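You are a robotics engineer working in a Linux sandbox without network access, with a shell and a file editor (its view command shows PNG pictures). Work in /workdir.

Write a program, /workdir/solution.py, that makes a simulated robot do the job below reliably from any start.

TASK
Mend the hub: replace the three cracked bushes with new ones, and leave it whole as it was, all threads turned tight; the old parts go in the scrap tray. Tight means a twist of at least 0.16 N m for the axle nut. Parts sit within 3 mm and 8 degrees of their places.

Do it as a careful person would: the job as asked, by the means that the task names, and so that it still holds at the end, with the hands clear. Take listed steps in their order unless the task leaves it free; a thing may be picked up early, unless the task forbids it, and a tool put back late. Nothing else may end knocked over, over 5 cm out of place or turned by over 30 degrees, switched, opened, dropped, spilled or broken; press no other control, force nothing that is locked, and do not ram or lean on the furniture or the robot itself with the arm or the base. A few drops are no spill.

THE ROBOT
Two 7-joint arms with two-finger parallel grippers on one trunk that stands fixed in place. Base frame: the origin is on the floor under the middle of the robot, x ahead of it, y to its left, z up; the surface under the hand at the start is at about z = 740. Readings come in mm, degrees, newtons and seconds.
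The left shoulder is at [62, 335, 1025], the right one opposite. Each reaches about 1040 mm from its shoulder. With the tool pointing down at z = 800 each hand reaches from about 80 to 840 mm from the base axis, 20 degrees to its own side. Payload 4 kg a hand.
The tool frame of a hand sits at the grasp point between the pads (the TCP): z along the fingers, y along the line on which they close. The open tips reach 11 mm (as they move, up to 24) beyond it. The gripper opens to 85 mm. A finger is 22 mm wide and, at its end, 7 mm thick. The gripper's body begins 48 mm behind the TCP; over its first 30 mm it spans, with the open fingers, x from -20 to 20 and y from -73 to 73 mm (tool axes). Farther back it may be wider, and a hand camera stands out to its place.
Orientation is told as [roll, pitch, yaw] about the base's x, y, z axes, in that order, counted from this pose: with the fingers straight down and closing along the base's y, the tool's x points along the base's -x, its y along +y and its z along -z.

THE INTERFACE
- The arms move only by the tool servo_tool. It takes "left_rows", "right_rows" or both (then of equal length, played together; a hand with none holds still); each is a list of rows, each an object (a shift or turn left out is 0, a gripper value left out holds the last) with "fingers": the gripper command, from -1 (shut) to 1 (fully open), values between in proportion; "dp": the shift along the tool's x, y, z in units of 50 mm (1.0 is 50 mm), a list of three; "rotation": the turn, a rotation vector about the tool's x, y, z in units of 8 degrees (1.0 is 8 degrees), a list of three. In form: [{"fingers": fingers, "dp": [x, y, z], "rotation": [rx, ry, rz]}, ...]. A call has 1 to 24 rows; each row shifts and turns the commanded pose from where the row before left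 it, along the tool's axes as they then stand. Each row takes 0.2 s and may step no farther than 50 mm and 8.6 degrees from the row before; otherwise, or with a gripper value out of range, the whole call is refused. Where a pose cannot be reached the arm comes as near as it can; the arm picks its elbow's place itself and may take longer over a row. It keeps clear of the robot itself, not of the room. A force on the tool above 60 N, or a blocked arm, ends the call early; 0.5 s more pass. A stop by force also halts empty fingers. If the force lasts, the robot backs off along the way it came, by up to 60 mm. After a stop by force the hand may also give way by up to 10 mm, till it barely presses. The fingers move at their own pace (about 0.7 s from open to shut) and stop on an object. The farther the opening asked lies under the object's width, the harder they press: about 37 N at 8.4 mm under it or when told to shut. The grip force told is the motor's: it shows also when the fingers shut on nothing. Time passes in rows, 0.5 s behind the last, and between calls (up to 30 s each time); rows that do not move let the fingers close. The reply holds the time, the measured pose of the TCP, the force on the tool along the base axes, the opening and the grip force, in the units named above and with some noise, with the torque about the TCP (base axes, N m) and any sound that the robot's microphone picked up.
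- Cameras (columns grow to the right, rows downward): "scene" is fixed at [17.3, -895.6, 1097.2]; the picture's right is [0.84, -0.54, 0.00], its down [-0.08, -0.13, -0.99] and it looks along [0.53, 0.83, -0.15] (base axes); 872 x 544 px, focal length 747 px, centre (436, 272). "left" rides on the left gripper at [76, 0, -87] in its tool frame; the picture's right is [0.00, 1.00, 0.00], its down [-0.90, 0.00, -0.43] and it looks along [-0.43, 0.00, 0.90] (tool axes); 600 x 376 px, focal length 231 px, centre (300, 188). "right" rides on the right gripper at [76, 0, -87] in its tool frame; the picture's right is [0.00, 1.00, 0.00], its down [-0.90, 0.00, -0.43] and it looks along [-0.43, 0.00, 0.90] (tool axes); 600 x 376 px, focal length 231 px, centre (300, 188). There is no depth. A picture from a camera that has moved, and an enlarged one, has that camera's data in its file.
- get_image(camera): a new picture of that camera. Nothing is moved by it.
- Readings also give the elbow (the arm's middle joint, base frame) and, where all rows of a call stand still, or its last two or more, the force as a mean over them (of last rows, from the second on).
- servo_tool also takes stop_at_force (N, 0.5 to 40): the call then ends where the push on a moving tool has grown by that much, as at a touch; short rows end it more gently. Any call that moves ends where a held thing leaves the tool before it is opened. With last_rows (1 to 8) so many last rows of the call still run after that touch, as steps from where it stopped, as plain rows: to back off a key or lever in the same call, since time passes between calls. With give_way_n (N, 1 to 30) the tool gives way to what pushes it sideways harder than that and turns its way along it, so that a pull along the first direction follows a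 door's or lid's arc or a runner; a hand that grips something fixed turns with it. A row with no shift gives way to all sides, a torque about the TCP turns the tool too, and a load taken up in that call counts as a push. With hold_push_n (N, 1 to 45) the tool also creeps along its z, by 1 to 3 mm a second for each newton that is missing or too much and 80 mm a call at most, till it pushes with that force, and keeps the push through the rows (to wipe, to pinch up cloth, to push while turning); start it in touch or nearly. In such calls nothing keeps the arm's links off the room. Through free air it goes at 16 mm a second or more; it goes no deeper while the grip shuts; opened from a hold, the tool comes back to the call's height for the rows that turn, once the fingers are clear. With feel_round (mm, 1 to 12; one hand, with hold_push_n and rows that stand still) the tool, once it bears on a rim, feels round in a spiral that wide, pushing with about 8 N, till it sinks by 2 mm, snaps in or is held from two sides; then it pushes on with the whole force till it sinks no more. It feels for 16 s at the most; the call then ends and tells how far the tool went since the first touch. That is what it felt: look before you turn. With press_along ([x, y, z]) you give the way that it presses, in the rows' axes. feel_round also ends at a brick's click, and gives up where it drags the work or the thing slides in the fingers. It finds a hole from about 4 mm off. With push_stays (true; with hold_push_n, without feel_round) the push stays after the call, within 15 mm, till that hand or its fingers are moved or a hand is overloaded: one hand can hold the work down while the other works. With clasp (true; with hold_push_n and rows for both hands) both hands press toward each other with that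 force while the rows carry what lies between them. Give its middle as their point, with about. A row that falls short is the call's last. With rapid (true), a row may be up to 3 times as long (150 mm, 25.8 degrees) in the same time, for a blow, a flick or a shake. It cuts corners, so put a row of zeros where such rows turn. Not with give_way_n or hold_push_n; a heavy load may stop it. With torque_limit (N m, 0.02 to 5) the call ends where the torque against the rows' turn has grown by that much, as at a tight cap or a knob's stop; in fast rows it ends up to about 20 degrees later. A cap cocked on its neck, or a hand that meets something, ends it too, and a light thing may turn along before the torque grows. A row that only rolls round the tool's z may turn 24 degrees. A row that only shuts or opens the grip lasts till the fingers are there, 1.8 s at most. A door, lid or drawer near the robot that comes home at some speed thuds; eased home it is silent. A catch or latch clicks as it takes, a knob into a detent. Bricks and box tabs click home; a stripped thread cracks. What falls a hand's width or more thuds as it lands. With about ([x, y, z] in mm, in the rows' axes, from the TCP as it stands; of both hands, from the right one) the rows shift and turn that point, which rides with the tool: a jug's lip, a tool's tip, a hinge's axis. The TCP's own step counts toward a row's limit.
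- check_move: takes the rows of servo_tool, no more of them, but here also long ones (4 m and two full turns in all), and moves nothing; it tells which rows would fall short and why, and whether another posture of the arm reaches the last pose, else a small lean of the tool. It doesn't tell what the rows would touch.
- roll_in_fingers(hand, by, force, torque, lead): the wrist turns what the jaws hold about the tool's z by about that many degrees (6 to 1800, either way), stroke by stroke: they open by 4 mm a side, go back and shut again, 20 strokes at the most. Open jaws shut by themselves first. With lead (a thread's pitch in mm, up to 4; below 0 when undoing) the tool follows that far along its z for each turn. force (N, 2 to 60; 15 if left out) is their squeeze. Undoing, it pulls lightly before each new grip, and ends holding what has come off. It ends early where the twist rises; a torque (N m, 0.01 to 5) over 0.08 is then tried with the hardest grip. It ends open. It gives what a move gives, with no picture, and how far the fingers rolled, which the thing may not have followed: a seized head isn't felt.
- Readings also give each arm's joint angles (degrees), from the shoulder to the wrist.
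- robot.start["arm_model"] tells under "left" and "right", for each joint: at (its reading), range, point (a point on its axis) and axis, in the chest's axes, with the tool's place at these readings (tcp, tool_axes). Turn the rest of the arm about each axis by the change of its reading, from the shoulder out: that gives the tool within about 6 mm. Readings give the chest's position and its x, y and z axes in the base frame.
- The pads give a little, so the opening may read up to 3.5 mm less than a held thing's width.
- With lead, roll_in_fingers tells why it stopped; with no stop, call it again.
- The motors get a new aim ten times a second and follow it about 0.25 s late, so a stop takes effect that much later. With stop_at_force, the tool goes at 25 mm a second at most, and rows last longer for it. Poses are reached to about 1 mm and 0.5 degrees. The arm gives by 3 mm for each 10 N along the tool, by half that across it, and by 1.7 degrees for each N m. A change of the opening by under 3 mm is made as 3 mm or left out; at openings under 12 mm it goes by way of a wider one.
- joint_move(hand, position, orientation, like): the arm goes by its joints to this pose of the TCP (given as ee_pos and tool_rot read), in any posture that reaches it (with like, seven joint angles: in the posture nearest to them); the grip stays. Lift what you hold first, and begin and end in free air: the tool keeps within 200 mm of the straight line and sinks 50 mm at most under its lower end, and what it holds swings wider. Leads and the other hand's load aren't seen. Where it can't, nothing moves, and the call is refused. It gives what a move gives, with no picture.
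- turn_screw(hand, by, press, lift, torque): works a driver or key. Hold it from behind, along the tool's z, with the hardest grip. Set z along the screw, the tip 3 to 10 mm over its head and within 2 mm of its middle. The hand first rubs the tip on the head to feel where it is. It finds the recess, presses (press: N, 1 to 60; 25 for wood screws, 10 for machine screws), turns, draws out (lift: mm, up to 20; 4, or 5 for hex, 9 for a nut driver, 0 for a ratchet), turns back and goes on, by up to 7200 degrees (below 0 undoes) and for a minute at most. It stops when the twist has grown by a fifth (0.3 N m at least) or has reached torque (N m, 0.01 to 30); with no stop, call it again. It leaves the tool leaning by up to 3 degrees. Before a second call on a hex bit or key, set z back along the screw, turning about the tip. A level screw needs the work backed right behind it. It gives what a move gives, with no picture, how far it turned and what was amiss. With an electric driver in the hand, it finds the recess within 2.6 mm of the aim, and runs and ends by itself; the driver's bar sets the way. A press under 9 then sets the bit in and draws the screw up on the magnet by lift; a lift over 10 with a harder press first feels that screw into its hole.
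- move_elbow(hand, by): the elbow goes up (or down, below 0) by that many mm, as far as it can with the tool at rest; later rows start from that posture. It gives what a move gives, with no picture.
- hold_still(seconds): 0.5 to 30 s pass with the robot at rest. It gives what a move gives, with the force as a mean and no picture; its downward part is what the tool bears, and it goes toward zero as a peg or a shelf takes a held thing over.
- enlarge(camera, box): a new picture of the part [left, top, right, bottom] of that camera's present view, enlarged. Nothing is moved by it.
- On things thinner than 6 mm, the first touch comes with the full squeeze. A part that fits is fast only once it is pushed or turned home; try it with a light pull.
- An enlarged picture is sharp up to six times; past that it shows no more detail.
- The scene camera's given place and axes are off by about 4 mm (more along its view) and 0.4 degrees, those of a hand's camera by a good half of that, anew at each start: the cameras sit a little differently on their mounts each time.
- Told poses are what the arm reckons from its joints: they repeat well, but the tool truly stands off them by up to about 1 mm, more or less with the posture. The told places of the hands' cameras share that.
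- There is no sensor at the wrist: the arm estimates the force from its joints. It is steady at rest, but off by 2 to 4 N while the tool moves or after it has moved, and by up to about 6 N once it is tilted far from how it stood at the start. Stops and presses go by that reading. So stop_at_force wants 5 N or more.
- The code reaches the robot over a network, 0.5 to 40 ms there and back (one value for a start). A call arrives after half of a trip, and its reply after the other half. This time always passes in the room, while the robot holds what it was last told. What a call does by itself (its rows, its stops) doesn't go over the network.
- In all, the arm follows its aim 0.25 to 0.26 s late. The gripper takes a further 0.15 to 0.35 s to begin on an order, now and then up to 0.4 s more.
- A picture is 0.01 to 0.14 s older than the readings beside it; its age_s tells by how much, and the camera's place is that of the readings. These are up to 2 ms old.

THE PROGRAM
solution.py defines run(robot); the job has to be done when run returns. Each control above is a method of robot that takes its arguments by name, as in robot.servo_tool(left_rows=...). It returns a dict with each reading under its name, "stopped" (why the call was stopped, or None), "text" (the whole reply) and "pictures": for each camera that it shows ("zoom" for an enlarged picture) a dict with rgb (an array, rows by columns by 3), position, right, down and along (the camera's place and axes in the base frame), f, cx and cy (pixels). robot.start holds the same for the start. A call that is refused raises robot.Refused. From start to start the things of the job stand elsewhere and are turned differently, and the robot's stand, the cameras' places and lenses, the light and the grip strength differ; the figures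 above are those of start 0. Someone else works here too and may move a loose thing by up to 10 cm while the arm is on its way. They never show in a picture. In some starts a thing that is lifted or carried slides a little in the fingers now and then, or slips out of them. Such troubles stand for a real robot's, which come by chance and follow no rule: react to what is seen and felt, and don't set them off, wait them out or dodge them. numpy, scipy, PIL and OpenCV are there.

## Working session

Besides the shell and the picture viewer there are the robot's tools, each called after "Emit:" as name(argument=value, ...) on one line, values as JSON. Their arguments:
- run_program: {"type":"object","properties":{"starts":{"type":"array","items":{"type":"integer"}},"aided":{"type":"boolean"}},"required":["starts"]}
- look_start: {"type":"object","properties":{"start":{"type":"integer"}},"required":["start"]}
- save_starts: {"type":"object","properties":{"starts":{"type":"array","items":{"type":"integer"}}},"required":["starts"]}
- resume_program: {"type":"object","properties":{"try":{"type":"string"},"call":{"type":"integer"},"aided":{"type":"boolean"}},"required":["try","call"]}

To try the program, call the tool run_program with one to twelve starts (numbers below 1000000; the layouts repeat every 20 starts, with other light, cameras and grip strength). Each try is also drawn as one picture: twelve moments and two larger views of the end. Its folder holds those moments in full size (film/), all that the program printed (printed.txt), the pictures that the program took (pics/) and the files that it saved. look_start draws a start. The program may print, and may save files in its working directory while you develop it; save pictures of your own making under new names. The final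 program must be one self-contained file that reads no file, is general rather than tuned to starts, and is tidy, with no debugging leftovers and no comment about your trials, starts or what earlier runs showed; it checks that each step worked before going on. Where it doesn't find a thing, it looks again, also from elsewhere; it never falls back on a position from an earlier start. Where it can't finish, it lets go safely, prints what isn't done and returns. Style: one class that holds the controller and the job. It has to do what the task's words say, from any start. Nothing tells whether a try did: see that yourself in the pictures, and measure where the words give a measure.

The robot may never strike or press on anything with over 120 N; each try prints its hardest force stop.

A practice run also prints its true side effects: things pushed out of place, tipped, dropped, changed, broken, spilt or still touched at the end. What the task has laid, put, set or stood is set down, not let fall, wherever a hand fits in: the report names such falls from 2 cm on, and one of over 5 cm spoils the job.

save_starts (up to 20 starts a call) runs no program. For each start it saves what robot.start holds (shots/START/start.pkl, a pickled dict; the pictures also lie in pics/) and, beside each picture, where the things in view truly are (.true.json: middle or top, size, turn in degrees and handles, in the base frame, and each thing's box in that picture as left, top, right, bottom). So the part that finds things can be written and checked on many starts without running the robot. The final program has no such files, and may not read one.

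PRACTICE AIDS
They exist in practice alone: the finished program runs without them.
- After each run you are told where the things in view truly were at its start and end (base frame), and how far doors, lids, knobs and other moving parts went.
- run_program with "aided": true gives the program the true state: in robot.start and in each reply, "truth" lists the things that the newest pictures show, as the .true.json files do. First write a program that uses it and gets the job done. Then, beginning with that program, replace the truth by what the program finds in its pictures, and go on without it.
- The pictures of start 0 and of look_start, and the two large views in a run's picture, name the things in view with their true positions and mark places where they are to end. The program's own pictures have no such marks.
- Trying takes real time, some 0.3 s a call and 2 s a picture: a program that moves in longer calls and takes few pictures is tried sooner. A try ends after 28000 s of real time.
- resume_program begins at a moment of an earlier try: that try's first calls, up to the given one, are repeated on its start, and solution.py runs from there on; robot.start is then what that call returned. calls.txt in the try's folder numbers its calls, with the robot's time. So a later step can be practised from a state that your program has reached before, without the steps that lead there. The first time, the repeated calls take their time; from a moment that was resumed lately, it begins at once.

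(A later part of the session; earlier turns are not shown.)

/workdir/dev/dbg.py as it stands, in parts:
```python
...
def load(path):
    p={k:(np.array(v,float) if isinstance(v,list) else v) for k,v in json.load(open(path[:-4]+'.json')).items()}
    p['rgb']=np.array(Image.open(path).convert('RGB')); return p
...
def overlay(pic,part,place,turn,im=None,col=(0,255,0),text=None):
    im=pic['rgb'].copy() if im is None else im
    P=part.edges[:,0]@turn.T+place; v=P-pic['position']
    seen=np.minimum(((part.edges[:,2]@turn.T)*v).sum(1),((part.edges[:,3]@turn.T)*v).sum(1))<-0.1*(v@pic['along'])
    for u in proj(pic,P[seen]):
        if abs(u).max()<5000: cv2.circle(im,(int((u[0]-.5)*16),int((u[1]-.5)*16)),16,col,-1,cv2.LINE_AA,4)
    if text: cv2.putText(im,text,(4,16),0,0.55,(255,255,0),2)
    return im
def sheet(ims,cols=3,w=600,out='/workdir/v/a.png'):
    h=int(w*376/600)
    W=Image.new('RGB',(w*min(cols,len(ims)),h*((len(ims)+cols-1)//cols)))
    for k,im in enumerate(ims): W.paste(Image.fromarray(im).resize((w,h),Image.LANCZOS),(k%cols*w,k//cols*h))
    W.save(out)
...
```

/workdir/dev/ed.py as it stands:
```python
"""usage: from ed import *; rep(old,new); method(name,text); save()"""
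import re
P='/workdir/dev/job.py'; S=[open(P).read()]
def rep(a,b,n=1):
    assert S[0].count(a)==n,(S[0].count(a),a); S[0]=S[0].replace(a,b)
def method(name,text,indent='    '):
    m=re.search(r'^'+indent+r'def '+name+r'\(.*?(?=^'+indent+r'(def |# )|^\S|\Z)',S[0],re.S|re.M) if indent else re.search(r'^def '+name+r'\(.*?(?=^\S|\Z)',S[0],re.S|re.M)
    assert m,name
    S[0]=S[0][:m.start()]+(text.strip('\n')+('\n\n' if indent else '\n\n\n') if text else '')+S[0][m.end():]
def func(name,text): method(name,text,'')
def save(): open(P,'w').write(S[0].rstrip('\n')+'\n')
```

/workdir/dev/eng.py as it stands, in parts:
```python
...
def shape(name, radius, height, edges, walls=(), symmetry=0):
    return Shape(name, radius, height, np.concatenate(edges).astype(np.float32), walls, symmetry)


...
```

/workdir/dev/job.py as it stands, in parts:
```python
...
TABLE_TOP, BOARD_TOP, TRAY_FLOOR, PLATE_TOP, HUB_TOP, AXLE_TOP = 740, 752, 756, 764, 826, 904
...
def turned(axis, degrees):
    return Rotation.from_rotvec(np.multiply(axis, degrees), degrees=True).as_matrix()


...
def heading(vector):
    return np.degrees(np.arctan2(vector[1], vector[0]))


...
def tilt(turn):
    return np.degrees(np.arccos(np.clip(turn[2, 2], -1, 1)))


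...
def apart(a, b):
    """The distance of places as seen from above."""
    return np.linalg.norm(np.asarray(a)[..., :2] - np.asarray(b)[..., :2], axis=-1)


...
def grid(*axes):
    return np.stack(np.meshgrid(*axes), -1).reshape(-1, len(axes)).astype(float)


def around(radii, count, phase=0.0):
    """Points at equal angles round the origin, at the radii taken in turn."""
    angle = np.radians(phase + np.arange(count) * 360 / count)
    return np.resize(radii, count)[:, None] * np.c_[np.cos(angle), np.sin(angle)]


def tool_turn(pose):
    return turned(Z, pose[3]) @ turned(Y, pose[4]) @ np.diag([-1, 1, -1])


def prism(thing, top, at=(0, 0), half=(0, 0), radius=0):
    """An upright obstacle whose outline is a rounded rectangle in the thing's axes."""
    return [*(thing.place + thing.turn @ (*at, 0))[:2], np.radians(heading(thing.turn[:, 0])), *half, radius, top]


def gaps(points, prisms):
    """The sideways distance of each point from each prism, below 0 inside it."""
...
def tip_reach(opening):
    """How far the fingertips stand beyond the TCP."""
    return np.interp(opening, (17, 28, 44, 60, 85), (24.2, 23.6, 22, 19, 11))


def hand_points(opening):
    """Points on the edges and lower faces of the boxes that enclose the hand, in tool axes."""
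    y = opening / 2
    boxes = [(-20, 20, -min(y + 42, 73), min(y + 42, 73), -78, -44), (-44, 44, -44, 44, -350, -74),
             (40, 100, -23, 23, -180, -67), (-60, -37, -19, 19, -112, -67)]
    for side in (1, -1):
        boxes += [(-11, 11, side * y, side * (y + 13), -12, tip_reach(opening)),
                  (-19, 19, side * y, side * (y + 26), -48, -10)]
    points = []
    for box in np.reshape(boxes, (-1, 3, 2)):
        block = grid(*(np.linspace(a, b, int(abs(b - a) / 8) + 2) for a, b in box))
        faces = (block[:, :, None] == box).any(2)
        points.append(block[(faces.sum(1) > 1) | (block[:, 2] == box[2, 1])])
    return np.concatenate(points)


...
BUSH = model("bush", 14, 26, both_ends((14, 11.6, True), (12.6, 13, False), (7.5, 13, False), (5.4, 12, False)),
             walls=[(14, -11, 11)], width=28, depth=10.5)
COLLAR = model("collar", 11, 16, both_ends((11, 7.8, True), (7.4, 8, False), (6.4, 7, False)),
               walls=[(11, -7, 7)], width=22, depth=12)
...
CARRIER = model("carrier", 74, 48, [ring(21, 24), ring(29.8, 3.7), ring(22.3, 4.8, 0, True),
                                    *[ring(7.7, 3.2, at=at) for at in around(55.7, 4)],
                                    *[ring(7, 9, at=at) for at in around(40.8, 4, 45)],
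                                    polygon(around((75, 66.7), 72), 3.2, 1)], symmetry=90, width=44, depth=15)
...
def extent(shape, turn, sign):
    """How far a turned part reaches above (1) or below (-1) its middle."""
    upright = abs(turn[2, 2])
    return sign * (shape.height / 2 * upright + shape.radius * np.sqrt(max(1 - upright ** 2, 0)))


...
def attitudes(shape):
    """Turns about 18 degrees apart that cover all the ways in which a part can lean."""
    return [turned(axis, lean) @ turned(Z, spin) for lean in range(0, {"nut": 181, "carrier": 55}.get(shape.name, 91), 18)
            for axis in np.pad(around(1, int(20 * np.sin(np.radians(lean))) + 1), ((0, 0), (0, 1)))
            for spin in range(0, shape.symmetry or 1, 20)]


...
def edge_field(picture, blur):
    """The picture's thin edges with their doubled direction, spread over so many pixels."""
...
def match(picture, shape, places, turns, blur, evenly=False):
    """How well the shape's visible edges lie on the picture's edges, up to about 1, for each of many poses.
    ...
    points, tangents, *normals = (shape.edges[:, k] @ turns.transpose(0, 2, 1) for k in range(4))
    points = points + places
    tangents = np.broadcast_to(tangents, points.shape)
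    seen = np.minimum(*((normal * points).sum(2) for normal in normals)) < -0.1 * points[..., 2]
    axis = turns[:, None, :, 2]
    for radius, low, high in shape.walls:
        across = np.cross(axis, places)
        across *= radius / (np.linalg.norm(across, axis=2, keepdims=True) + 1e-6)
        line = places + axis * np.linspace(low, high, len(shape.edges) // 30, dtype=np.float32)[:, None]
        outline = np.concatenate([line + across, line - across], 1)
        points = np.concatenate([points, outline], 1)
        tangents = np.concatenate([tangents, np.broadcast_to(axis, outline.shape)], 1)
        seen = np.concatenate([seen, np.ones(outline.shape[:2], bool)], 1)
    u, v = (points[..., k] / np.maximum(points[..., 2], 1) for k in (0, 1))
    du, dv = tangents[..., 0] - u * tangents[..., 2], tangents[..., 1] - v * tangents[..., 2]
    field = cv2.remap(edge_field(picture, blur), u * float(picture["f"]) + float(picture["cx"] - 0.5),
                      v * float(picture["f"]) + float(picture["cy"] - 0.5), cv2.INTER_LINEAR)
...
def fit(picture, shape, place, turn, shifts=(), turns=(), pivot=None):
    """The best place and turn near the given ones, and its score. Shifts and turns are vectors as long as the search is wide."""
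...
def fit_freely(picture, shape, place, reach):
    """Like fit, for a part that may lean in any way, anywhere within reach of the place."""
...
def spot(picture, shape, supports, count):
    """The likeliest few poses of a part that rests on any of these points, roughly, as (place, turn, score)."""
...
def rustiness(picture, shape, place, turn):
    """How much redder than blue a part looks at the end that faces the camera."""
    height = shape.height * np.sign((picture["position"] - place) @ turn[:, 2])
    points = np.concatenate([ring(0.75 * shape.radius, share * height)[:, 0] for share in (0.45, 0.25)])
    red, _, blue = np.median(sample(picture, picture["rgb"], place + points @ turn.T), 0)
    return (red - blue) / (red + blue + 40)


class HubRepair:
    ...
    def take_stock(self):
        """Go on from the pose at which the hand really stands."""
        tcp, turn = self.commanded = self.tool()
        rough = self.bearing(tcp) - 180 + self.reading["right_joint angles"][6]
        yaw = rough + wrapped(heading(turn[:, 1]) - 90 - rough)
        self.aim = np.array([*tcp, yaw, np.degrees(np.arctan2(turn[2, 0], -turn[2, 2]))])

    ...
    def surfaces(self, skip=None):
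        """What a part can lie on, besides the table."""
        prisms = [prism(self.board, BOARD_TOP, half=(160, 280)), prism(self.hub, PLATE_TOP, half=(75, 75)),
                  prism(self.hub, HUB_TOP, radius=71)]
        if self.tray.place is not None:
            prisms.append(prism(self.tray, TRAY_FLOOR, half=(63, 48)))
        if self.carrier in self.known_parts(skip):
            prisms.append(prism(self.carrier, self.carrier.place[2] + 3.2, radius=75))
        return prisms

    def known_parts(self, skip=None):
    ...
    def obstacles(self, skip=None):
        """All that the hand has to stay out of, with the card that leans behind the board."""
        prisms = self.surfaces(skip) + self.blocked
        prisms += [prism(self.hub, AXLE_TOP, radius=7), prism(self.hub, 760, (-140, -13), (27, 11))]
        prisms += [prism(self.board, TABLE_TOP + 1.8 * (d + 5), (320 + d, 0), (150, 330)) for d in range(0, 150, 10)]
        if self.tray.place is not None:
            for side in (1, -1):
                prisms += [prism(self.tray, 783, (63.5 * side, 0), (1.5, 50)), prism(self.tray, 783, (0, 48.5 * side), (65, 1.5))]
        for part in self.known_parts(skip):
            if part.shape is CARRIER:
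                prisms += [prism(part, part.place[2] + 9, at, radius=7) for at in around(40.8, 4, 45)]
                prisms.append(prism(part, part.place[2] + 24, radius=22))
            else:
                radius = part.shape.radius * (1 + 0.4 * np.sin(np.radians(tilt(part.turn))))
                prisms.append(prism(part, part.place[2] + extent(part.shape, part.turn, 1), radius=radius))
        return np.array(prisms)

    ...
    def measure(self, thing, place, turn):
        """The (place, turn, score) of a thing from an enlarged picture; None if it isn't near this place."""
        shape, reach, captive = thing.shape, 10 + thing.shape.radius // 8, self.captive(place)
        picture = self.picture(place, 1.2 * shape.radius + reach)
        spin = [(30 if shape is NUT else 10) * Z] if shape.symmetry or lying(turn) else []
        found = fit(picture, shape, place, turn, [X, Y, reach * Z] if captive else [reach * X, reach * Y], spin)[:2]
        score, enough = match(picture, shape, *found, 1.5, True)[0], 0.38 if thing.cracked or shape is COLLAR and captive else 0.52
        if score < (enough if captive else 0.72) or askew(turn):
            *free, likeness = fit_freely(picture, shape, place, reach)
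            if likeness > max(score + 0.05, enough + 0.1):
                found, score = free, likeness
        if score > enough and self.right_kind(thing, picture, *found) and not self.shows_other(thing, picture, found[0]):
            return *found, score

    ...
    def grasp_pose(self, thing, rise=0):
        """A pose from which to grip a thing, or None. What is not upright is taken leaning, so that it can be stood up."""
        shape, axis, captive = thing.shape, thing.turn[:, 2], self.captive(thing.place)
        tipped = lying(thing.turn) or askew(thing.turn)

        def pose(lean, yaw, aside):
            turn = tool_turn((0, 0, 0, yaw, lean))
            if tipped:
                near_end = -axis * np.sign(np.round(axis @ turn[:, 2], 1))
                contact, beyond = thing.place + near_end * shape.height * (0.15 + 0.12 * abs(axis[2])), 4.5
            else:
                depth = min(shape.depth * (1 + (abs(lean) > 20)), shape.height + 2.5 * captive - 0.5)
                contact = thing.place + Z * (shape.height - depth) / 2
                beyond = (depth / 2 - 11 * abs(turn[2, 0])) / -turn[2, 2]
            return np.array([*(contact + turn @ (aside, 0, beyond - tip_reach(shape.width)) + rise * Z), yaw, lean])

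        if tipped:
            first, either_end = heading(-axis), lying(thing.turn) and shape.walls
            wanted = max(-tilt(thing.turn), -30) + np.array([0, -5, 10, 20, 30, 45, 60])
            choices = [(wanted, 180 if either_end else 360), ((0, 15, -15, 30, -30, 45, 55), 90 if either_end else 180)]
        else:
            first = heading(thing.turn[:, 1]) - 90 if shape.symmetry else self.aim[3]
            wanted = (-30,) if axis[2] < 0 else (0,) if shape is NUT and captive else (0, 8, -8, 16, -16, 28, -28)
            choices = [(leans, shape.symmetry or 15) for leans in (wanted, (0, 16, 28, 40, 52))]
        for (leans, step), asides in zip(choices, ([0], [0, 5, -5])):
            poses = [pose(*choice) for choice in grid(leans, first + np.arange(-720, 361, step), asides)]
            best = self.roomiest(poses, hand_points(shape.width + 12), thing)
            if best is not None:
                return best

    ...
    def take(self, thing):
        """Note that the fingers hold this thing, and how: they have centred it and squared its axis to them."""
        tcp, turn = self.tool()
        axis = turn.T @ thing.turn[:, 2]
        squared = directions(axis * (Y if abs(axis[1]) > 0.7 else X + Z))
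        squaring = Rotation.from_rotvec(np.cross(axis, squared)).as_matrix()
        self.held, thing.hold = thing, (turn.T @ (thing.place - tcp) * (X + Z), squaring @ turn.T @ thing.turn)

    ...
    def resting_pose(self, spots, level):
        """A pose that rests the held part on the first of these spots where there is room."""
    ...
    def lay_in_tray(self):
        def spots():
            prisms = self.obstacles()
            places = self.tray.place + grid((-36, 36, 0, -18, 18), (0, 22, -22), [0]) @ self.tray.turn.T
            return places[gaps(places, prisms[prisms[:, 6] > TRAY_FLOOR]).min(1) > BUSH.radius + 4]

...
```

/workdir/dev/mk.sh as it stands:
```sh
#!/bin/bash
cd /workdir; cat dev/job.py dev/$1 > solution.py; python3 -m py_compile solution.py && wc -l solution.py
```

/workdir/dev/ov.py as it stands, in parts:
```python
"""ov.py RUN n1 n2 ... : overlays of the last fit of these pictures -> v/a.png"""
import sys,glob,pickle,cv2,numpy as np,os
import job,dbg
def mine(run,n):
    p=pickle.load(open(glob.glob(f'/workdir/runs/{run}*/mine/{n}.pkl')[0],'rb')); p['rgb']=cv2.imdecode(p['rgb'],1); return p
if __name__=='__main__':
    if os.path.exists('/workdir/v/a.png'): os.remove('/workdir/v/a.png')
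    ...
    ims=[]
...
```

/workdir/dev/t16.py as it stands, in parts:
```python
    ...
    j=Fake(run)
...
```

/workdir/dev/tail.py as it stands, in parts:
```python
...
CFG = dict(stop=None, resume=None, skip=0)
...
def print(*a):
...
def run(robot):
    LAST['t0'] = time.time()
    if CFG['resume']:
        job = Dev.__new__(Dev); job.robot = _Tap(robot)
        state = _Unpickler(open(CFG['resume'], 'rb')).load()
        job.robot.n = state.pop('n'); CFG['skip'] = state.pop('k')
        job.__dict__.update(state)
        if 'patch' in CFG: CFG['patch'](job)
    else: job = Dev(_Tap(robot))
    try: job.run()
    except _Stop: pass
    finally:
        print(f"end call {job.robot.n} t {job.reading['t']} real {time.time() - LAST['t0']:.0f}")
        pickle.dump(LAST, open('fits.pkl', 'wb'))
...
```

```bash
cd /workdir/dev; python3 - <<'E'
import ov,glob,os,pickle
for run,name,lo in (('034_start121','collar',330),('034_start125','carrier',115),('034_start133','washer',85),('034_start135','washer',80),('034_start129','cracked',178)):
    for n in sorted(int(os.path.basename(f)[:-4]) for f in glob.glob(f'/workdir/runs/{run}/mine/*.pkl')):
        if n>lo:
            t=[t for t in ov.mine(run,n)['truth'] if name in t['name'] and 'centre' in t]
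            if t: print(run,n,t, [x['centre'] for x in ov.mine(run,n)['truth'] if x['name']=='rear hub']); break
E
python3 t17.py "'034_start121',317,420,(513,-205,777),60" "'034_start125',111,170,(526,-146,809),110" "'034_start133',82,128,(419,-79,853),40"
```

```text
034_start121 331 [{'name': 'axle collar', 'centre': [513.0, -205.0, 777.0], 'size': [22.0, 22.0, 16.0], 'yaw': 86.0, 'tilt': 90, 'foot_top_z': [764.0, 790.0]}] [[453.0, -145.0, 828.0]]
034_start125 116 [{'name': 'sprocket carrier', 'centre': [526.0, -146.0, 809.0], 'size': [148.0, 148.0, 48.0], 'yaw': -111.0, 'tilt': 49, 'foot_top_z': [715.0, 904.0]}] [[504.0, -45.0, 828.0]]
034_start133 86 [{'name': 'thick washer', 'centre': [419.0, -79.0, 853.0], 'size': [30.0, 30.0, 4.0], 'yaw': -98.0, 'tilt': 16, 'foot_top_z': [846.0, 860.0]}] [[453.0, -95.0, 828.0]]
034_start135 81 [{'name': 'thick washer', 'centre': [573.0, -177.0, 854.0], 'size': [30.0, 30.0, 4.0], 'yaw': -95.0, 'tilt': 21, 'foot_top_z': [845.0, 863.0]}] [[603.0, -146.0, 828.0]]
034_start129 179 [{'name': 'cracked bush', 'centre': [531.0, -75.0, 833.0], 'size': [28.0, 28.0, 26.0], 'yaw': -88.0, 'tilt': 14, 'foot_top_z': [816.0, 851.0]}, {'name': 'cracked bush', 'centre': [395.0, 155.0, 769.0], 'size': [28.0, 28.0, 26.0], 'yaw': -15.0, 'tilt': 0, 'foot_top_z': [756.0, 782.0]}, {'name': 'cracked bush', 'centre': [439.0, 96.0, 769.0], 'size': [28.0, 28.0, 26.0], 'yaw': -90.0, 'tilt': 0, 'foot_top_z': [756.0, 782.0]}] [[503.0, -45.0, 828.0]]
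```

View /workdir/v/a.png

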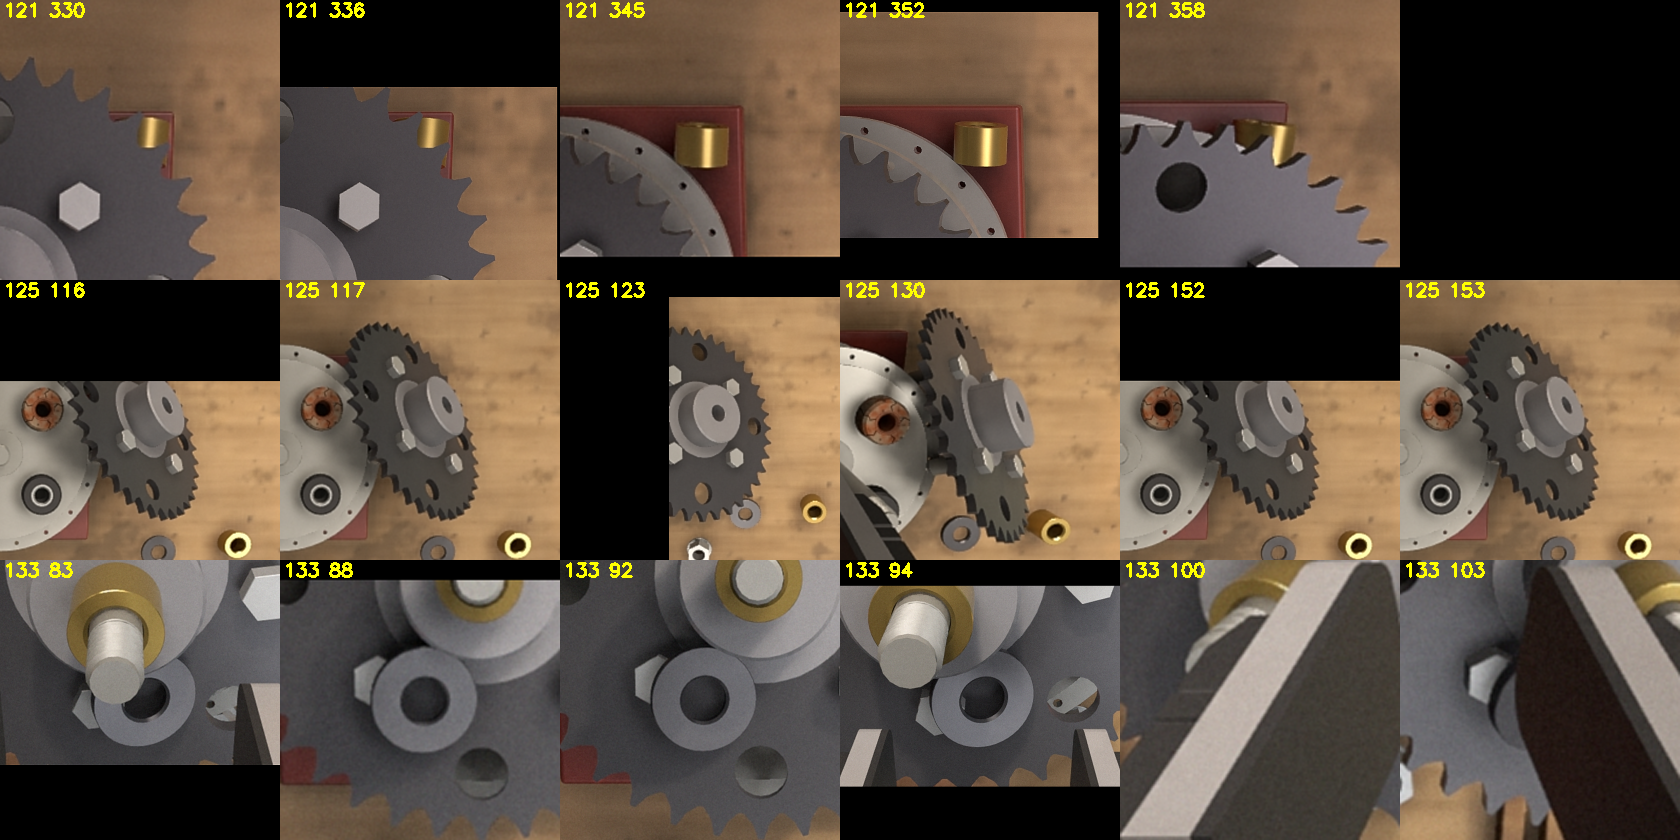

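```bash
cd /workdir/dev; sed -n 230,232p ../runs/034_start121/dev.txt | cut -c1-200; cat dbg.py | head -30; python3 - <<'E'
import ov,dbg,numpy as np
from job import *
ims=[]
for n in (345,354):
    p=ov.mine('034_start121',n)
    t=turned(Z,0)@turned(Y,90); pl=np.array([513.,-205,777])
    a,A,s=fit(p,COLLAR,pl,t,[4*X,4*Y],[15*Z]); print(n,p['f'],a,s,match(p,COLLAR,a,A,1.5,True),match(p,COLLAR._replace(edges=COLLAR.edges[::3]),a,A,2.2,True),match(p,COLLAR,a,A,2.2,True), rustiness(p,COLLAR,a,A))
    ims.append(dbg.overlay(p,COLLAR,a,A,text=str(n)))
    b=fit_freely(p,COLLAR,np.array([511.,-200,772]),11); print(b[0],tilt(b[1]),b[2])
    e=np.linalg.norm(edge_field(p,0),axis=2); ims.append(np.dstack([(e*255).astype(np.uint8)]*3))
dbg.sheet(ims,2,800)
E
```

```text
    fit#354 measure collar [508.5, -205.4, 772.0] d [-2.6, -5.6, 0.0] yaw 0.0 tilt 0.0 score 0.32 | true-err [-4.5, -0.4, -5.0] tyaw 86.0 ttilt 90
      measure#354 sightings collar [511.1, -199.8, 772.0] NONE | err [-1.9, 5.2, -5.0] ttilt 90
    fit#355 measure collar [439.1, 10.8, 763.0] d [-2.7, -1.4, 0.0] yaw -253.4 tilt 90.0 score 0.30 | true-err [-73.9, 215.8, -14.0] tyaw 86.0 ttilt 90
import json, numpy as np, cv2
from PIL import Image
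def load(path):
    p={k:(np.array(v,float) if isinstance(v,list) else v) for k,v in json.load(open(path[:-4]+'.json')).items()}
    p['rgb']=np.array(Image.open(path).convert('RGB')); return p
def proj(pic,P):
    d=np.asarray(P,float)-pic['position']; z=d@pic['along']
    return np.stack([pic['cx']+pic['f']*(d@pic['right'])/z, pic['cy']+pic['f']*(d@pic['down'])/z],-1)
def overlay(pic,part,place,turn,im=None,col=(0,255,0),text=None):
    im=pic['rgb'].copy() if im is None else im
    P=part.edges[:,0]@turn.T+place; v=P-pic['position']
    seen=np.minimum(((part.edges[:,2]@turn.T)*v).sum(1),((part.edges[:,3]@turn.T)*v).sum(1))<-0.1*(v@pic['along'])
    for u in proj(pic,P[seen]):
        if abs(u).max()<5000: cv2.circle(im,(int((u[0]-.5)*16),int((u[1]-.5)*16)),16,col,-1,cv2.LINE_AA,4)
    if text: cv2.putText(im,text,(4,16),0,0.55,(255,255,0),2)
    return im
def sheet(ims,cols=3,w=600,out='/workdir/v/a.png'):
    h=int(w*376/600)
    W=Image.new('RGB',(w*min(cols,len(ims)),h*((len(ims)+cols-1)//cols)))
    for k,im in enumerate(ims): W.paste(Image.fromarray(im).resize((w,h),Image.LANCZOS),(k%cols*w,k//cols*h))
    W.save(out)
def yaw(R): return np.degrees(np.arctan2(R[1,0],R[0,0]))
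def tilt(R): return np.degrees(np.arccos(np.clip(R[2,2],-1,1)))
345 574.9 [ 511.75094605 -205.41174393  777.        ] 0.5692815907827714 [0.34452864] [-0.06214939] [0.31627082] 0.32710280373831774
[ 507.55990207 -200.07958444  750.89968363] 25.59948851252643 0.417274596276712
354 1385.5 [ 511.6270494  -205.21031682  777.        ] 0.7230623958309752 [0.52420676] [0.39954811] [0.48289281] 0.37888198757763975
[ 511.95239702 -205.90829186  780.90931709] 88.47408789528006 0.7564762380765637
```

View /workdir/v/a.png

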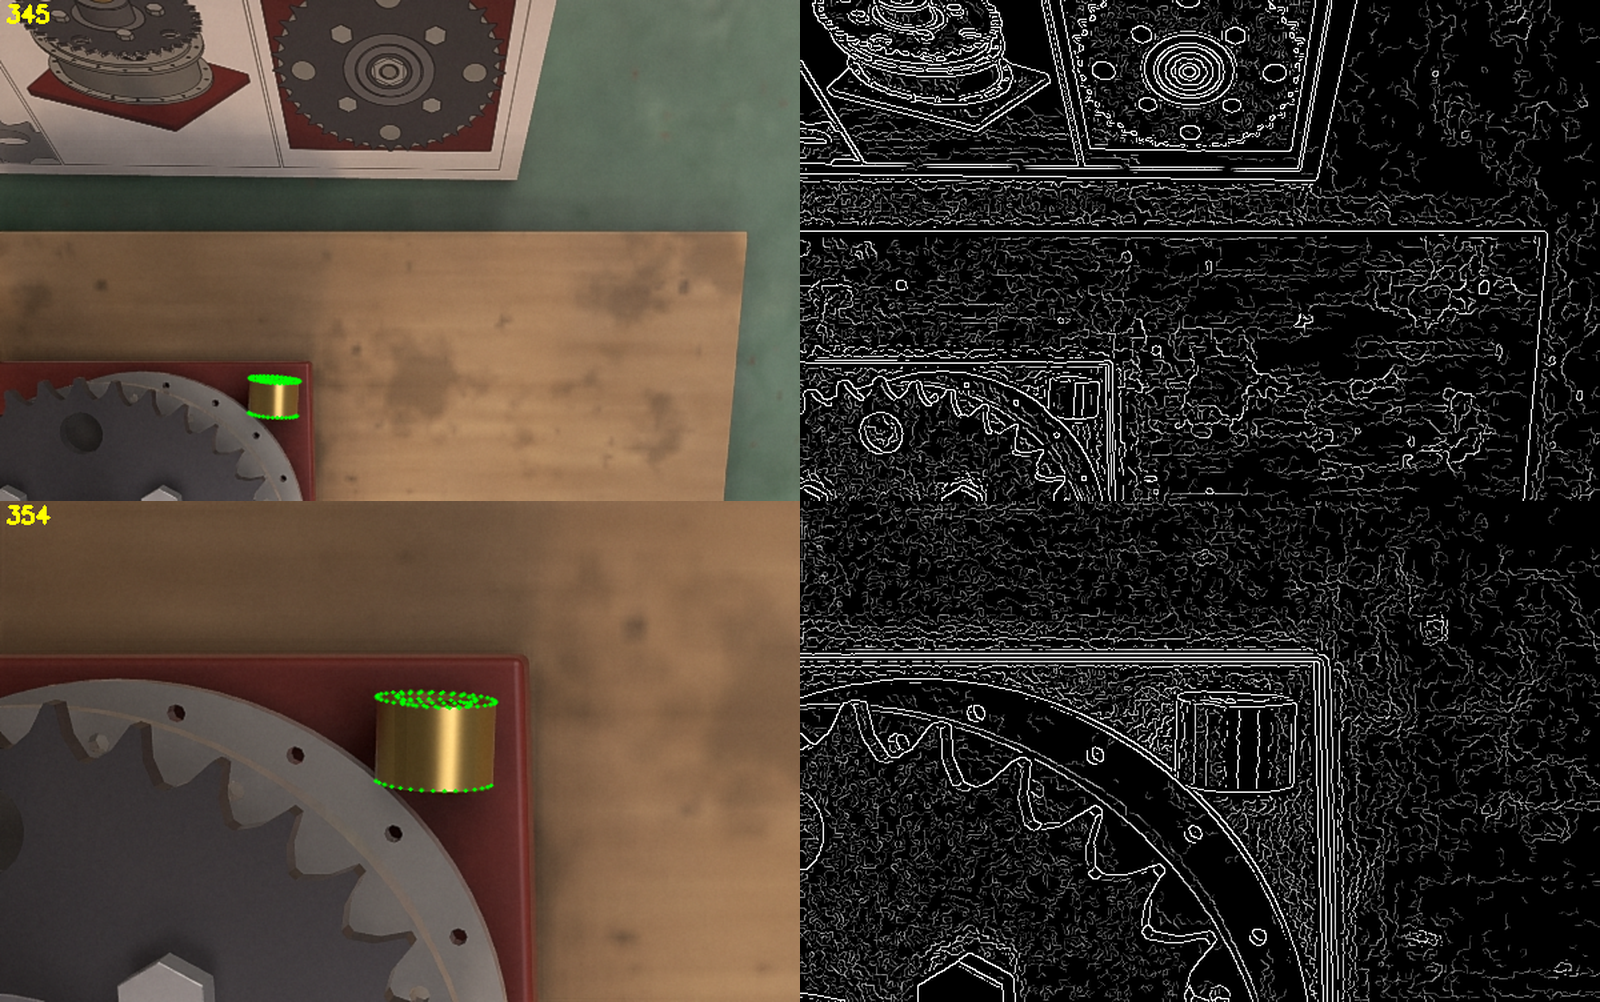

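```bash
cd /workdir/dev; (python3 t16.py 0 > /tmp/b0.txt &  python3 t16.py 1 > /tmp/b1.txt; wait); python3 - <<'E'
from ed import *
rep("np.linspace(low, high, len(shape.edges) // 30, dtype=np.float32)","np.linspace(low, high, len(shape.edges) // 40 + 2, dtype=np.float32)")
save()
E
python3 - <<'E'
import ov,dbg,numpy as np
from job import *
p=ov.mine('034_start121',354)
rng=np.random.default_rng(0)
for k in range(8):
    b=fit_freely(p,COLLAR,np.array([511.,-200,772])+rng.normal(0,1.5,3),11); print(np.round(b[0]),round(tilt(b[1])),round(b[2],2))
p=ov.mine('034_start121',345)
print(spot(p,COLLAR,grid(np.arange(500,525,2.5),np.arange(-220,-190,2.5),[764]),1))
E
nproc
```

```text
[ 512. -206.  781.] 89 0.76
[ 512. -206.  779.] 88 0.76
[ 512. -206.  779.] 92 0.75
[ 512. -206.  780.] 88 0.77
[ 512. -206.  779.] 88 0.76
[ 511. -205.  778.] 88 0.83
[ 512. -206.  780.] 92 0.74
[ 512. -206.  780.] 92 0.75
[(array([ 510. , -202.5,  772. ]), array([[1., 0., 0.],
       [0., 1., 0.],
       [0., 0., 1.]]), np.float64(0.4133076373615836))]
2
```

```bash
cd /workdir/dev; cat > st.py <<'E'
import pickle,numpy as np,job
from job import *
class Un(pickle.Unpickler):
    def persistent_load(s,n): return getattr(job,n)
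class Off(HubRepair):
    def __init__(s,run,k): s.__dict__.update(Un(open(f'/workdir/runs/{run}/state{k}.pkl','rb')).load())
    def tool(s): return s.aim[:3].copy(), tool_turn(s.aim)
    def grab(s,t):
        p=s.grasp_pose(t)
        if p is not None: s.aim=p; s.take(t)
        return p
def r(v): return None if v is None else np.round(v).astype(int).tolist()
E
python3 - <<'E'
from st import *
j=Off('034_start122',10)
for p in j.parts: print(p.name,r(p.place),round(tilt(p.turn)))
print(j.tray.place,heading(j.tray.turn[:,0]))
b=[b for b in j.fitted if b.cracked][2]; print(r(j.grab(b)))
prisms=j.obstacles()
places=j.tray.place+grid((-36,36,0,-18,18),(0,22,-22),[0])@j.tray.turn.T
g=gaps(places,prisms[prisms[:,6]>TRAY_FLOOR]).min(1)
for pl,x in zip(places,g):
    try: q=r(j.resting_pose(pl[None],TRAY_FLOOR))
    except RuntimeError: q=None
    print(r(pl),round(x-14,1),q)
E
(python3 t16.py 0 > /tmp/c0.txt &  python3 t16.py 1 > /tmp/c1.txt; wait); for f in b c; do cat /tmp/${f}0.txt /tmp/${f}1.txt | awk '{n++; if ($4 ~ /^\[T/) a++; if ($0 ~ /\[T/) b++; if ($0 ~ / F[01]/) c++} END {print n, "first", a, "any", b, "with false", c}'; done
```

```text
carrier [539, -342, 776] 0
collar [352, -99, 760] 0
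washer [426, -384, 754] 0
nut [437, -278, 758] 0
new bush [511, 160, 753] 0
new bush [568, 77, 765] 0
new bush [553, -25, 765] 0
cracked bush [371, 8, 769] 0
cracked bush [433, 1, 768] 1
sound bush [473, -174, 825] 0
cracked bush [530, -174, 825] 0
[406.45062339   4.07504436 767.        ] -6.52295352917328
[530, -174, 851, -210, 0]
[371, 8, 767] -27.4 None
[442, 0, 767] -18.9 None
[406, 4, 767] -1.2 None
[389, 6, 767] -10.6 None
[424, 2, 767] -19.2 None
[373, 30, 767] -5.9 None
[445, 22, 767] -4.3 None
[409, 26, 767] 6.6 None
[391, 28, 767] 0.1 [391, 28, 795, -120, 0]
[427, 24, 767] -4.4 None
[368, -14, 767] -6.1 None
[440, -22, 767] -4.1 None
[404, -18, 767] 6.7 None
[386, -16, 767] -0.0 [386, -16, 795, -240, 0]
[422, -20, 767] -4.3 None
77 first 71 any 76 with false 10
77 first 73 any 77 with false 14
```

```bash
cd /workdir/dev; python3 - <<'E'
import ov,dbg,numpy as np,time
from job import *
true=np.array([526,-146,809.])
for n in (116,117,123,130):
  p=ov.mine('034_start125',n)
  for step,blur in ((2.5,2.2),(5,2.2),(5,3.5),(6,4.5)):
    if step==2.5: continue
    t0=time.time()
    supports=np.array([520,-120,752.])+grid(np.arange(-95,96,step),np.arange(-133,135,step),[0])
    turns=attitudes(CARRIER); sparse=CARRIER._replace(edges=CARRIER.edges[::3])
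    sc=np.array([match(p,sparse,supports-Z*extent(CARRIER,t,-1),t,blur,True) for t in turns])
    out=[]
    for _ in range(3):
        k,b=np.unravel_index(sc.argmax(),sc.shape); pl=supports[b]-Z*extent(CARRIER,turns[k],-1)
        out.append(f"{np.round(pl-true)} t{tilt(turns[k]):.0f} {sc[k,b]:.2f}"); 
        if _==0: first=pl
        sc[:,apart(supports,supports[b])<50]=0
    t1=time.time(); f=fit_freely(p,CARRIER,first,19)
    print(n,step,blur,out,f'{t1-t0:.1f}s','| free',np.round(f[0]-true),round(tilt(f[1])),round(f[2],2),f'{time.time()-t1:.1f}s')
E
```

```text
116 5 2.2 ['[-66.  83.   6.] t36 0.19', '[-11.   3.  17.] t54 0.17', '[-76.  18.  17.] t54 0.16'] 3.5s | free [-52.  71.   1.] 25 0.18 1.4s
116 5 3.5 ['[-61.  63.   6.] t36 0.26', '[-101. -102.   17.] t54 0.19', '[4. 3. 6.] t36 0.18'] 3.2s | free [-59.  61. -15.] 24 0.2 1.2s
116 6 4.5 ['[-59.  67.   6.] t36 0.28', '[-101. -101.   17.] t54 0.22', '[  1.  -5. -11.] t18 0.21'] 2.2s | free [-53.  75.  15.] 24 0.21 1.4s
117 5 2.2 ['[-56. 128. -11.] t18 0.25', '[-56.  73. -11.] t18 0.23', '[  9. 123. -11.] t18 0.21'] 3.1s | free [-47. 140. -39.] 29 0.21 1.3s
117 5 3.5 ['[-56. 128. -11.] t18 0.30', '[-61.  63.   6.] t36 0.28', '[  9. 123. -11.] t18 0.23'] 2.8s | free [-47. 140. -39.] 29 0.21 1.3s
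117 6 4.5 ['[-47. 139. -11.] t18 0.32', '[-65.  67.   6.] t36 0.28', '[ 13. 121.   6.] t36 0.24'] 1.9s | free [-56. 124.   4.] 25 0.22 1.4s
123 5 2.2 ['[-76. -87.  17.] t54 0.41', '[-81. -27.  17.] t54 0.35', '[ 4. -2.  6.] t36 0.35'] 3.0s | free [-74. -70.  31.] 58 0.01 1.3s
123 5 3.5 ['[-76. -87.  17.] t54 0.48', '[-101.  -32.   17.] t54 0.45', '[ 4. -2.  6.] t36 0.39'] 3.0s | free [-74. -70.  31.] 58 0.01 1.3s
123 6 4.5 ['[-71. -95.  17.] t54 0.58', '[-95. -41.  17.] t54 0.57', '[ 7.  1. 17.] t54 0.43'] 2.0s | free [-86. -72.  12.] 56 0.01 1.3s
130 5 2.2 ['[-76. -27.  17.] t54 0.52', '[-61.  43.  17.] t54 0.49', '[-101.  -72.   17.] t54 0.42'] 2.9s | free [-73.   1.  25.] 64 0.16 1.9s
130 5 3.5 ['[-76. -27.  17.] t54 0.67', '[-1. -7. 17.] t54 0.65', '[-61.  43.  17.] t54 0.62'] 2.9s | free [-73.   1.  25.] 64 0.16 2.0s
130 6 4.5 ['[-77. -29.  17.] t54 0.72', '[-59.  43.  17.] t54 0.69', '[-101.  -77.   17.] t54 0.56'] 2.1s | free [-77. -29.  17.] 0 0 2.1s
```

```bash
cd /workdir/runs; for f in $(grep -l "left the tool" 02[5-9]*/trace.txt 03[0-47]*/trace.txt); do python3 - $f <<'E'
import sys,re
L=[l for l in open(sys.argv[1]) if l[0].isdigit()]
for i,l in enumerate(L):
    if 'left the tool' in l:
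        g=lambda l:(float(re.search(r' t ([\d.]+)',l)[1]),eval(re.search(r' p (\[.*?\])',l)[1]),float(re.search(r' w ([\d.]+)',l)[1]),l.split()[2])
        k=i-1
        while k>0 and not (g(L[k])[3]=='1' and g(L[k-1])[2]>g(L[k])[2]+5): k-=1
        a,b=g(L[k]),g(l)
        print(sys.argv[1][:12],l.split()[0],'w',a[2],'dt',round(b[0]-a[0],1),'moved',[round(y-x) for x,y in zip(a[1],b[1])],'calls after grip',i-k,re.search(r'row \d+',l)[0],'of',b[3])
E
done
```

```text
029_start79/ 368 w 18.9 dt 1.0 moved [0, 0, 35] calls after grip 1 row 2 of 2
032_start108 207 w 28.1 dt 2.6 moved [-11, -1, 62] calls after grip 3 row 1 of 11
032_start113 298 w 22.0 dt 3.6 moved [73, -53, 149] calls after grip 3 row 8 of 10
033_start27/ 154 w 29.2 dt 1.5 moved [-1, 0, 42] calls after grip 2 row 1 of 2
034_start121 316 w 22.0 dt 3.0 moved [-54, 48, 142] calls after grip 3 row 5 of 7
037_start203 311 w 18.8 dt 1.6 moved [-1, 0, 37] calls after grip 2 row 1 of 1
037_start204 64 w 29.6 dt 1.1 moved [0, 0, 35] calls after grip 1 row 2 of 2
037_start204 111 w 44.0 dt 1.7 moved [0, 0, 59] calls after grip 2 row 1 of 2
```

```bash
cd /workdir/dev; python3 - <<'E'
from ed import *
rep('''        boxes += [(-11, 11, side * y, side * (y + 13), -12, tip_reach(opening)),
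                  (-19, 19, side * y, side * (y + 26), -48, -10)]''','''        boxes += [(-11, 11, side * y, side * (y + 9), tip - 10, tip), (-11, 11, side * y, side * (y + 13), -12, tip - 10),
                  (-19, 19, side * y, side * (y + 26), -48, -10)]''')
rep("    y = opening / 2\n","    y, tip = opening / 2, tip_reach(opening)\n")
rep('''            prisms.append(prism(self.carrier, self.carrier.place[2] + 3.2, radius=75))
''','''            prisms.append(prism(self.carrier, self.carrier.place[2] + 3.2, radius=75))
            prisms += [prism(self.carrier, self.carrier.place[2] + 9, at, radius=7) for at in around(40.8, 4, 45)]
''')
rep('''            if part.shape is CARRIER:
                prisms += [prism(part, part.place[2] + 9, at, radius=7) for at in around(40.8, 4, 45)]
                prisms.append(prism(part, part.place[2] + 24, radius=22))
            else:
                radius = part.shape.radius * (1 + 0.4 * np.sin(np.radians(tilt(part.turn))))
                prisms.append(prism(part, part.place[2] + extent(part.shape, part.turn, 1), radius=radius))
''','''            radius = 22 if part.shape is CARRIER else part.shape.radius * (1 + 0.4 * np.sin(np.radians(tilt(part.turn))))
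            prisms.append(prism(part, part.place[2] + extent(part.shape, part.turn, 1), radius=radius))
''')
rep('''        for (leans, step), asides in zip(choices, ([0], [0, 5, -5])):''','''        for (leans, step), asides in zip([*choices, ((0, 20, -20, 40, 55), 15)], ([0], [0, 5, -5], [0, 5, -5])):''')
rep('''grid((-36, 36, 0, -18, 18), (0, 22, -22), [0]) @ self.tray.turn.T
            return places[gaps(places, prisms[prisms[:, 6] > TRAY_FLOOR]).min(1) > BUSH.radius + 4]''','''grid((-36, 36, 0, -9, 9, -18, 18, -27, 27), (0, 18, -18, 26, -26), [0]) @ self.tray.turn.T
            return places[gaps(places, prisms[prisms[:, 6] > TRAY_FLOOR]).min(1) > BUSH.radius + 2]''')
rep('''        score, enough = match(picture, shape, *found, 1.5, True)[0], 0.38 if thing.cracked or shape is COLLAR and captive else 0.52
''','''        score = match(picture, shape, *found, 1.5, True)[0]
        enough = 0.38 if thing.cracked or captive and shape is COLLAR else 0.45 if captive and shape is BUSH else 0.52
''')
save()
E
python3 - <<'E'
from st import *
import time
j=Off('034_start122',10)
b=[b for b in j.fitted if b.cracked][2]; j.grab(b)
prisms=j.obstacles()
places=j.tray.place+grid((-36,36,0,-9,9,-18,18,-27,27),(0,18,-18,26,-26),[0])@j.tray.turn.T
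g=gaps(places,prisms[prisms[:,6]>TRAY_FLOOR]).min(1)
for pl,x in zip(places,g):
    if x>16:
        try: q=r(j.resting_pose(pl[None],TRAY_FLOOR))
        except RuntimeError: q=None
        print(r(pl),round(x-14,1),q)
def tilted(t,d): return turned(Z,d)@turned(Y,t)
for run,k,get,place,turns in (('034_start121',15,lambda j:j.collar,(512,-205.5,777),[tilted(90,d) for d in (0,30,45,90,135)]),
   ('034_start133',4,lambda j:j.washer,(419.4,-80,852.8),[tilted(16,d) for d in (0,60,120,200,245,300)]),
   ('034_start135',4,lambda j:j.washer,(573,-177,854),[tilted(21,d) for d in (0,60,120,200,245,300)]),
   ('034_start129',10,lambda j:[b for b in j.fitted if b.cracked][2],(531,-75,833),[tilted(14,d) for d in (0,45,90,135,180,225)])):
    for t in turns:
        j=Off(run,k); p=get(j); p.place=np.array(place,float); p.turn=t; t0=time.time()
        print(run,round(heading(t[:,2])),r(j.grasp_pose(p)),f'{time.time()-t0:.1f}s')
E
```

```text
[408, 22, 767] 4.2 None
[400, 23, 767] 3.9 None
[404, -14, 767] 4.3 None
[395, -13, 767] 3.9 None
[409, 30, 767] 7.0 [409, 30, 795, -270, 0]
[400, 31, 767] 7.0 None
[418, 29, 767] 3.4 [418, 29, 795, -270, 0]
[392, 32, 767] 3.3 [392, 32, 795, -285, 0]
[403, -22, 767] 7.0 None
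[395, -21, 767] 7.0 [395, -21, 795, -270, 0]
[412, -23, 767] 3.5 [412, -23, 795, -285, 0]
[386, -20, 767] 3.2 [386, -20, 795, -270, 0]
034_start121 0 [522, -214, 794, -225, -20] 0.3s
034_start121 30 [517, -214, 794, -240, -15] 0.1s
034_start121 45 [519, -212, 794, -225, -15] 0.1s
034_start121 90 [520, -216, 794, -225, -20] 0.3s
034_start121 135 [521, -214, 794, -225, -30] 0.0s
034_start133 0 [418, -80, 873, -180, 4] 0.0s
034_start133 60 [417, -75, 873, -240, 0] 0.1s
034_start133 120 [417, -75, 873, -240, 0] 0.0s
034_start133 -160 [416, -76, 873, -235, 0] 0.1s
034_start133 -115 [416, -76, 873, -235, 0] 0.1s
034_start133 -60 [417, -76, 873, -240, 0] 0.0s
034_start135 0 [568, -177, 874, -180, 0] 0.0s
034_start135 60 [577, -171, 873, -120, -21] 0.0s
034_start135 120 [570, -181, 874, -120, 0] 0.1s
034_start135 -160 [568, -179, 874, -160, 0] 0.0s
034_start135 -115 [570, -183, 873, -295, -21] 0.0s
034_start135 -60 [571, -182, 874, -120, 0] 0.1s
034_start129 0 [537, -75, 858, -180, -14] 0.0s
034_start129 45 [533, -79, 859, -75, 0] 0.1s
034_start129 90 [531, -75, 859, -90, 6] 0.0s
034_start129 135 [531, -75, 859, -45, 6] 0.0s
034_start129 180 [531, -75, 859, 0, 6] 0.0s
034_start129 -135 [531, -81, 859, -75, 0] 0.1s
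```

```bash
cd /workdir/dev; python3 - <<'E'
s=open('tail.py').read()
s=s.replace("    if CFG['resume']:\n","""    for run_, n_, k_, stop_ in CFG.get('cases', []):
        t_ = [float(l.split()[1]) for l in open(f'/workdir/runs/{run_}/calls.txt') if l.split()[0] == str(n_)][0]
        if abs(t_ - robot.start['t']) < 0.15:
            def patch(job, n_=n_):
                job.reading = job.robot.start; job.robot.n = n_; job.take_stock(); job.opening = job.reading['right_width']
            CFG.update(resume=f'/workdir/runs/{run_}/state{k_}.pkl', stop=stop_, patch=patch)
    if CFG['resume']:
""")
open('tail.py','w').write(s)
E
cd ../runs; for s in 121 125 129 133 135; do grep "^Trying" 034_start$s/printed.txt | grep "left the" | tail -1; done; grep "^==" 034_start122/dev.txt | tail -3
cat > ../dev/cfg.py <<'E'
CFG['cases']=[('034_start121',316,15,16),('034_start122',185,10,11),('034_start129',177,10,11),('034_start133',81,4,5),('034_start135',72,4,5),('034_start125',110,6,7)]
E
../dev/mk.sh tail.py
```

```text
Trying to put the collar back: the collar left the fingers # 316
Trying to take the carrier off: the carrier left the fingers (injected) # 110
Trying to scrap cracked bush 3: the cracked bush left the fingers (injected) # 177
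Trying to lay the washer aside: the washer left the fingers (injected) # 81
Trying to lay the washer aside: the washer left the fingers (injected) # 72
== 10 scrap cracked bush 3 call 185 t 291.5 real 326
== 11 let go call 194 t 308.3 real 336
== 12 withdraw call 203 t 319.3 real 346
1259 solution.py
```

Emit:
resume_program(try="034_start121", call=316, aided=true)

```text
start 121: the program ran to its end; ended at 564 s after 78 calls; force stops 0; side effects: none; picture: runs/038_start121/film.png
truly, at the start (base frame, mm): damper bush middle [473.0, 73.0, 765.0], turned 53.0 degrees; damper bush middle [445.0, 131.0, 765.0], turned 138.0 degrees; damper bush middle [342.0, -101.0, 765.0], turned 66.0 degrees; sprocket carrier middle [453.0, -145.0, 844.0], turned -90.0 degrees; axle collar middle [453.0, -145.0, 876.0], turned -90.0 degrees; thick washer middle [453.0, -145.0, 886.0], turned -90.0 degrees; axle nut middle [453.0, -145.0, 894.0], turned -90.0 degrees; scrap top [333.0, 50.0, 756.0], turned -90.0 degrees; scrap tray middle [333.0, 50.0, 767.0], turned -90.0 degrees; rear hub middle [453.0, -145.0, 828.0], turned -90.0 degrees; rear hub board middle [428.0, -145.0, 750.0], turned -90.0 degrees; rear hub leaflet middle [710.0, -108.0, 873.0], turned -91.0 degrees; blue work shirt middle [732.0, 316.0, 788.0], its own corners (two of the hem, then the upper outer ends) [[726.0, 410.0, 748.0], [751.0, 305.0, 746.0], [603.0, 398.0, 756.0], [794.0, 384.0, 745.0]], the middle of its top edge [697.0, 205.0, 748.0], 12% lying open; orange washing basket middle [710.0, 308.0, 782.0], turned -91.0 degrees
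truly, at the end (base frame, mm): damper bush middle [424.0, -116.0, 825.0], turned -8.0 degrees; damper bush middle [482.0, -175.0, 825.0], turned 168.0 degrees; damper bush middle [482.0, -117.0, 825.0], turned -8.0 degrees; sprocket carrier middle [453.0, -145.0, 844.0], turned -90.0 degrees; axle collar middle [517.0, -206.0, 777.0], turned 88.0 degrees; thick washer middle [440.0, 12.0, 754.0], turned -90.0 degrees; axle nut middle [318.0, -63.0, 758.0], turned 125.0 degrees; scrap top [333.0, 50.0, 756.0], turned -90.0 degrees; rear hub middle [453.0, -145.0, 828.0], turned -90.0 degrees; rear hub board middle [428.0, -145.0, 750.0], turned -90.0 degrees; rear hub leaflet middle [710.0, -108.0, 873.0], turned -91.0 degrees; scrap tray middle [333.0, 50.0, 767.0], turned -90.0 degrees
Trying to put the collar back: the fingers missed the collar # 359
Trying to put the collar back: the fingers missed the collar # 366
Trying to put the collar back: the fingers missed the collar # 373
Trying to put the collar back: the fingers missed the collar # 380
Trying to put the collar back: the fingers missed the collar # 387
Trying to put the collar back: the fingers missed the collar # 394
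end call 394 t 564.3 real 74 # 394
```

Emit:
resume_program(try="034_start129", call=177, aided=true)

```text
start 129: the program ran to its end; ended at 311 s after 21 calls; force stops 0; side effects: none; picture: runs/039_start129/film.png
truly, at the start (base frame, mm): damper bush middle [572.0, 91.0, 765.0], turned 47.0 degrees; damper bush middle [602.0, 197.0, 765.0], turned -168.0 degrees; damper bush middle [611.0, -116.0, 765.0], turned 119.0 degrees; sprocket carrier middle [503.0, -45.0, 844.0], turned -90.0 degrees; axle collar middle [503.0, -45.0, 876.0], turned -90.0 degrees; thick washer middle [503.0, -45.0, 886.0], turned -90.0 degrees; axle nut middle [503.0, -45.0, 894.0], turned -90.0 degrees; cracked bush middle [532.0, -16.0, 825.0], turned -90.0 degrees; cracked bush middle [474.0, -16.0, 825.0], turned -90.0 degrees; scrap top [417.0, 125.0, 756.0], turned 127.0 degrees; rear hub middle [503.0, -45.0, 828.0], turned -90.0 degrees; rear hub board middle [478.0, -45.0, 750.0], turned -90.0 degrees; scrap tray middle [417.0, 125.0, 767.0], turned 127.0 degrees
truly, at the end (base frame, mm): damper bush middle [572.0, 91.0, 765.0], turned 47.0 degrees; damper bush middle [602.0, 197.0, 765.0], turned -168.0 degrees; damper bush middle [611.0, -116.0, 765.0], turned 119.0 degrees; sprocket carrier middle [542.0, -244.0, 776.0], turned -105.0 degrees; thick washer middle [417.0, -189.0, 754.0], turned -90.0 degrees; axle nut middle [378.0, -144.0, 758.0], turned 148.0 degrees; cracked bush middle [424.0, 123.0, 769.0], turned -121.0 degrees; cracked bush middle [395.0, 155.0, 769.0], turned -15.0 degrees; cracked bush middle [439.0, 96.0, 769.0], turned -90.0 degrees; scrap top [417.0, 125.0, 756.0], turned 127.0 degrees; scrap tray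 middle [417.0, 125.0, 767.0], turned 127.0 degrees; rear hub middle [503.0, -45.0, 828.0], turned -90.0 degrees; rear hub board middle [478.0, -45.0, 750.0], turned -90.0 degrees; rear hub leaflet middle [773.0, -21.0, 873.0], turned -90.0 degrees; orange washing basket middle [557.0, 480.0, 782.0], turned -63.0 degrees; blue work shirt middle [573.0, 498.0, 788.0], its own corners (two of the hem, then the upper outer ends) [[522.0, 578.0, 748.0], [595.0, 498.0, 746.0], [420.0, 508.0, 756.0], [594.0, 587.0, 745.0]], the middle of its top edge [595.0, 384.0, 748.0], 12% lying open
end call 198 t 309.5 real 22 # 198
```

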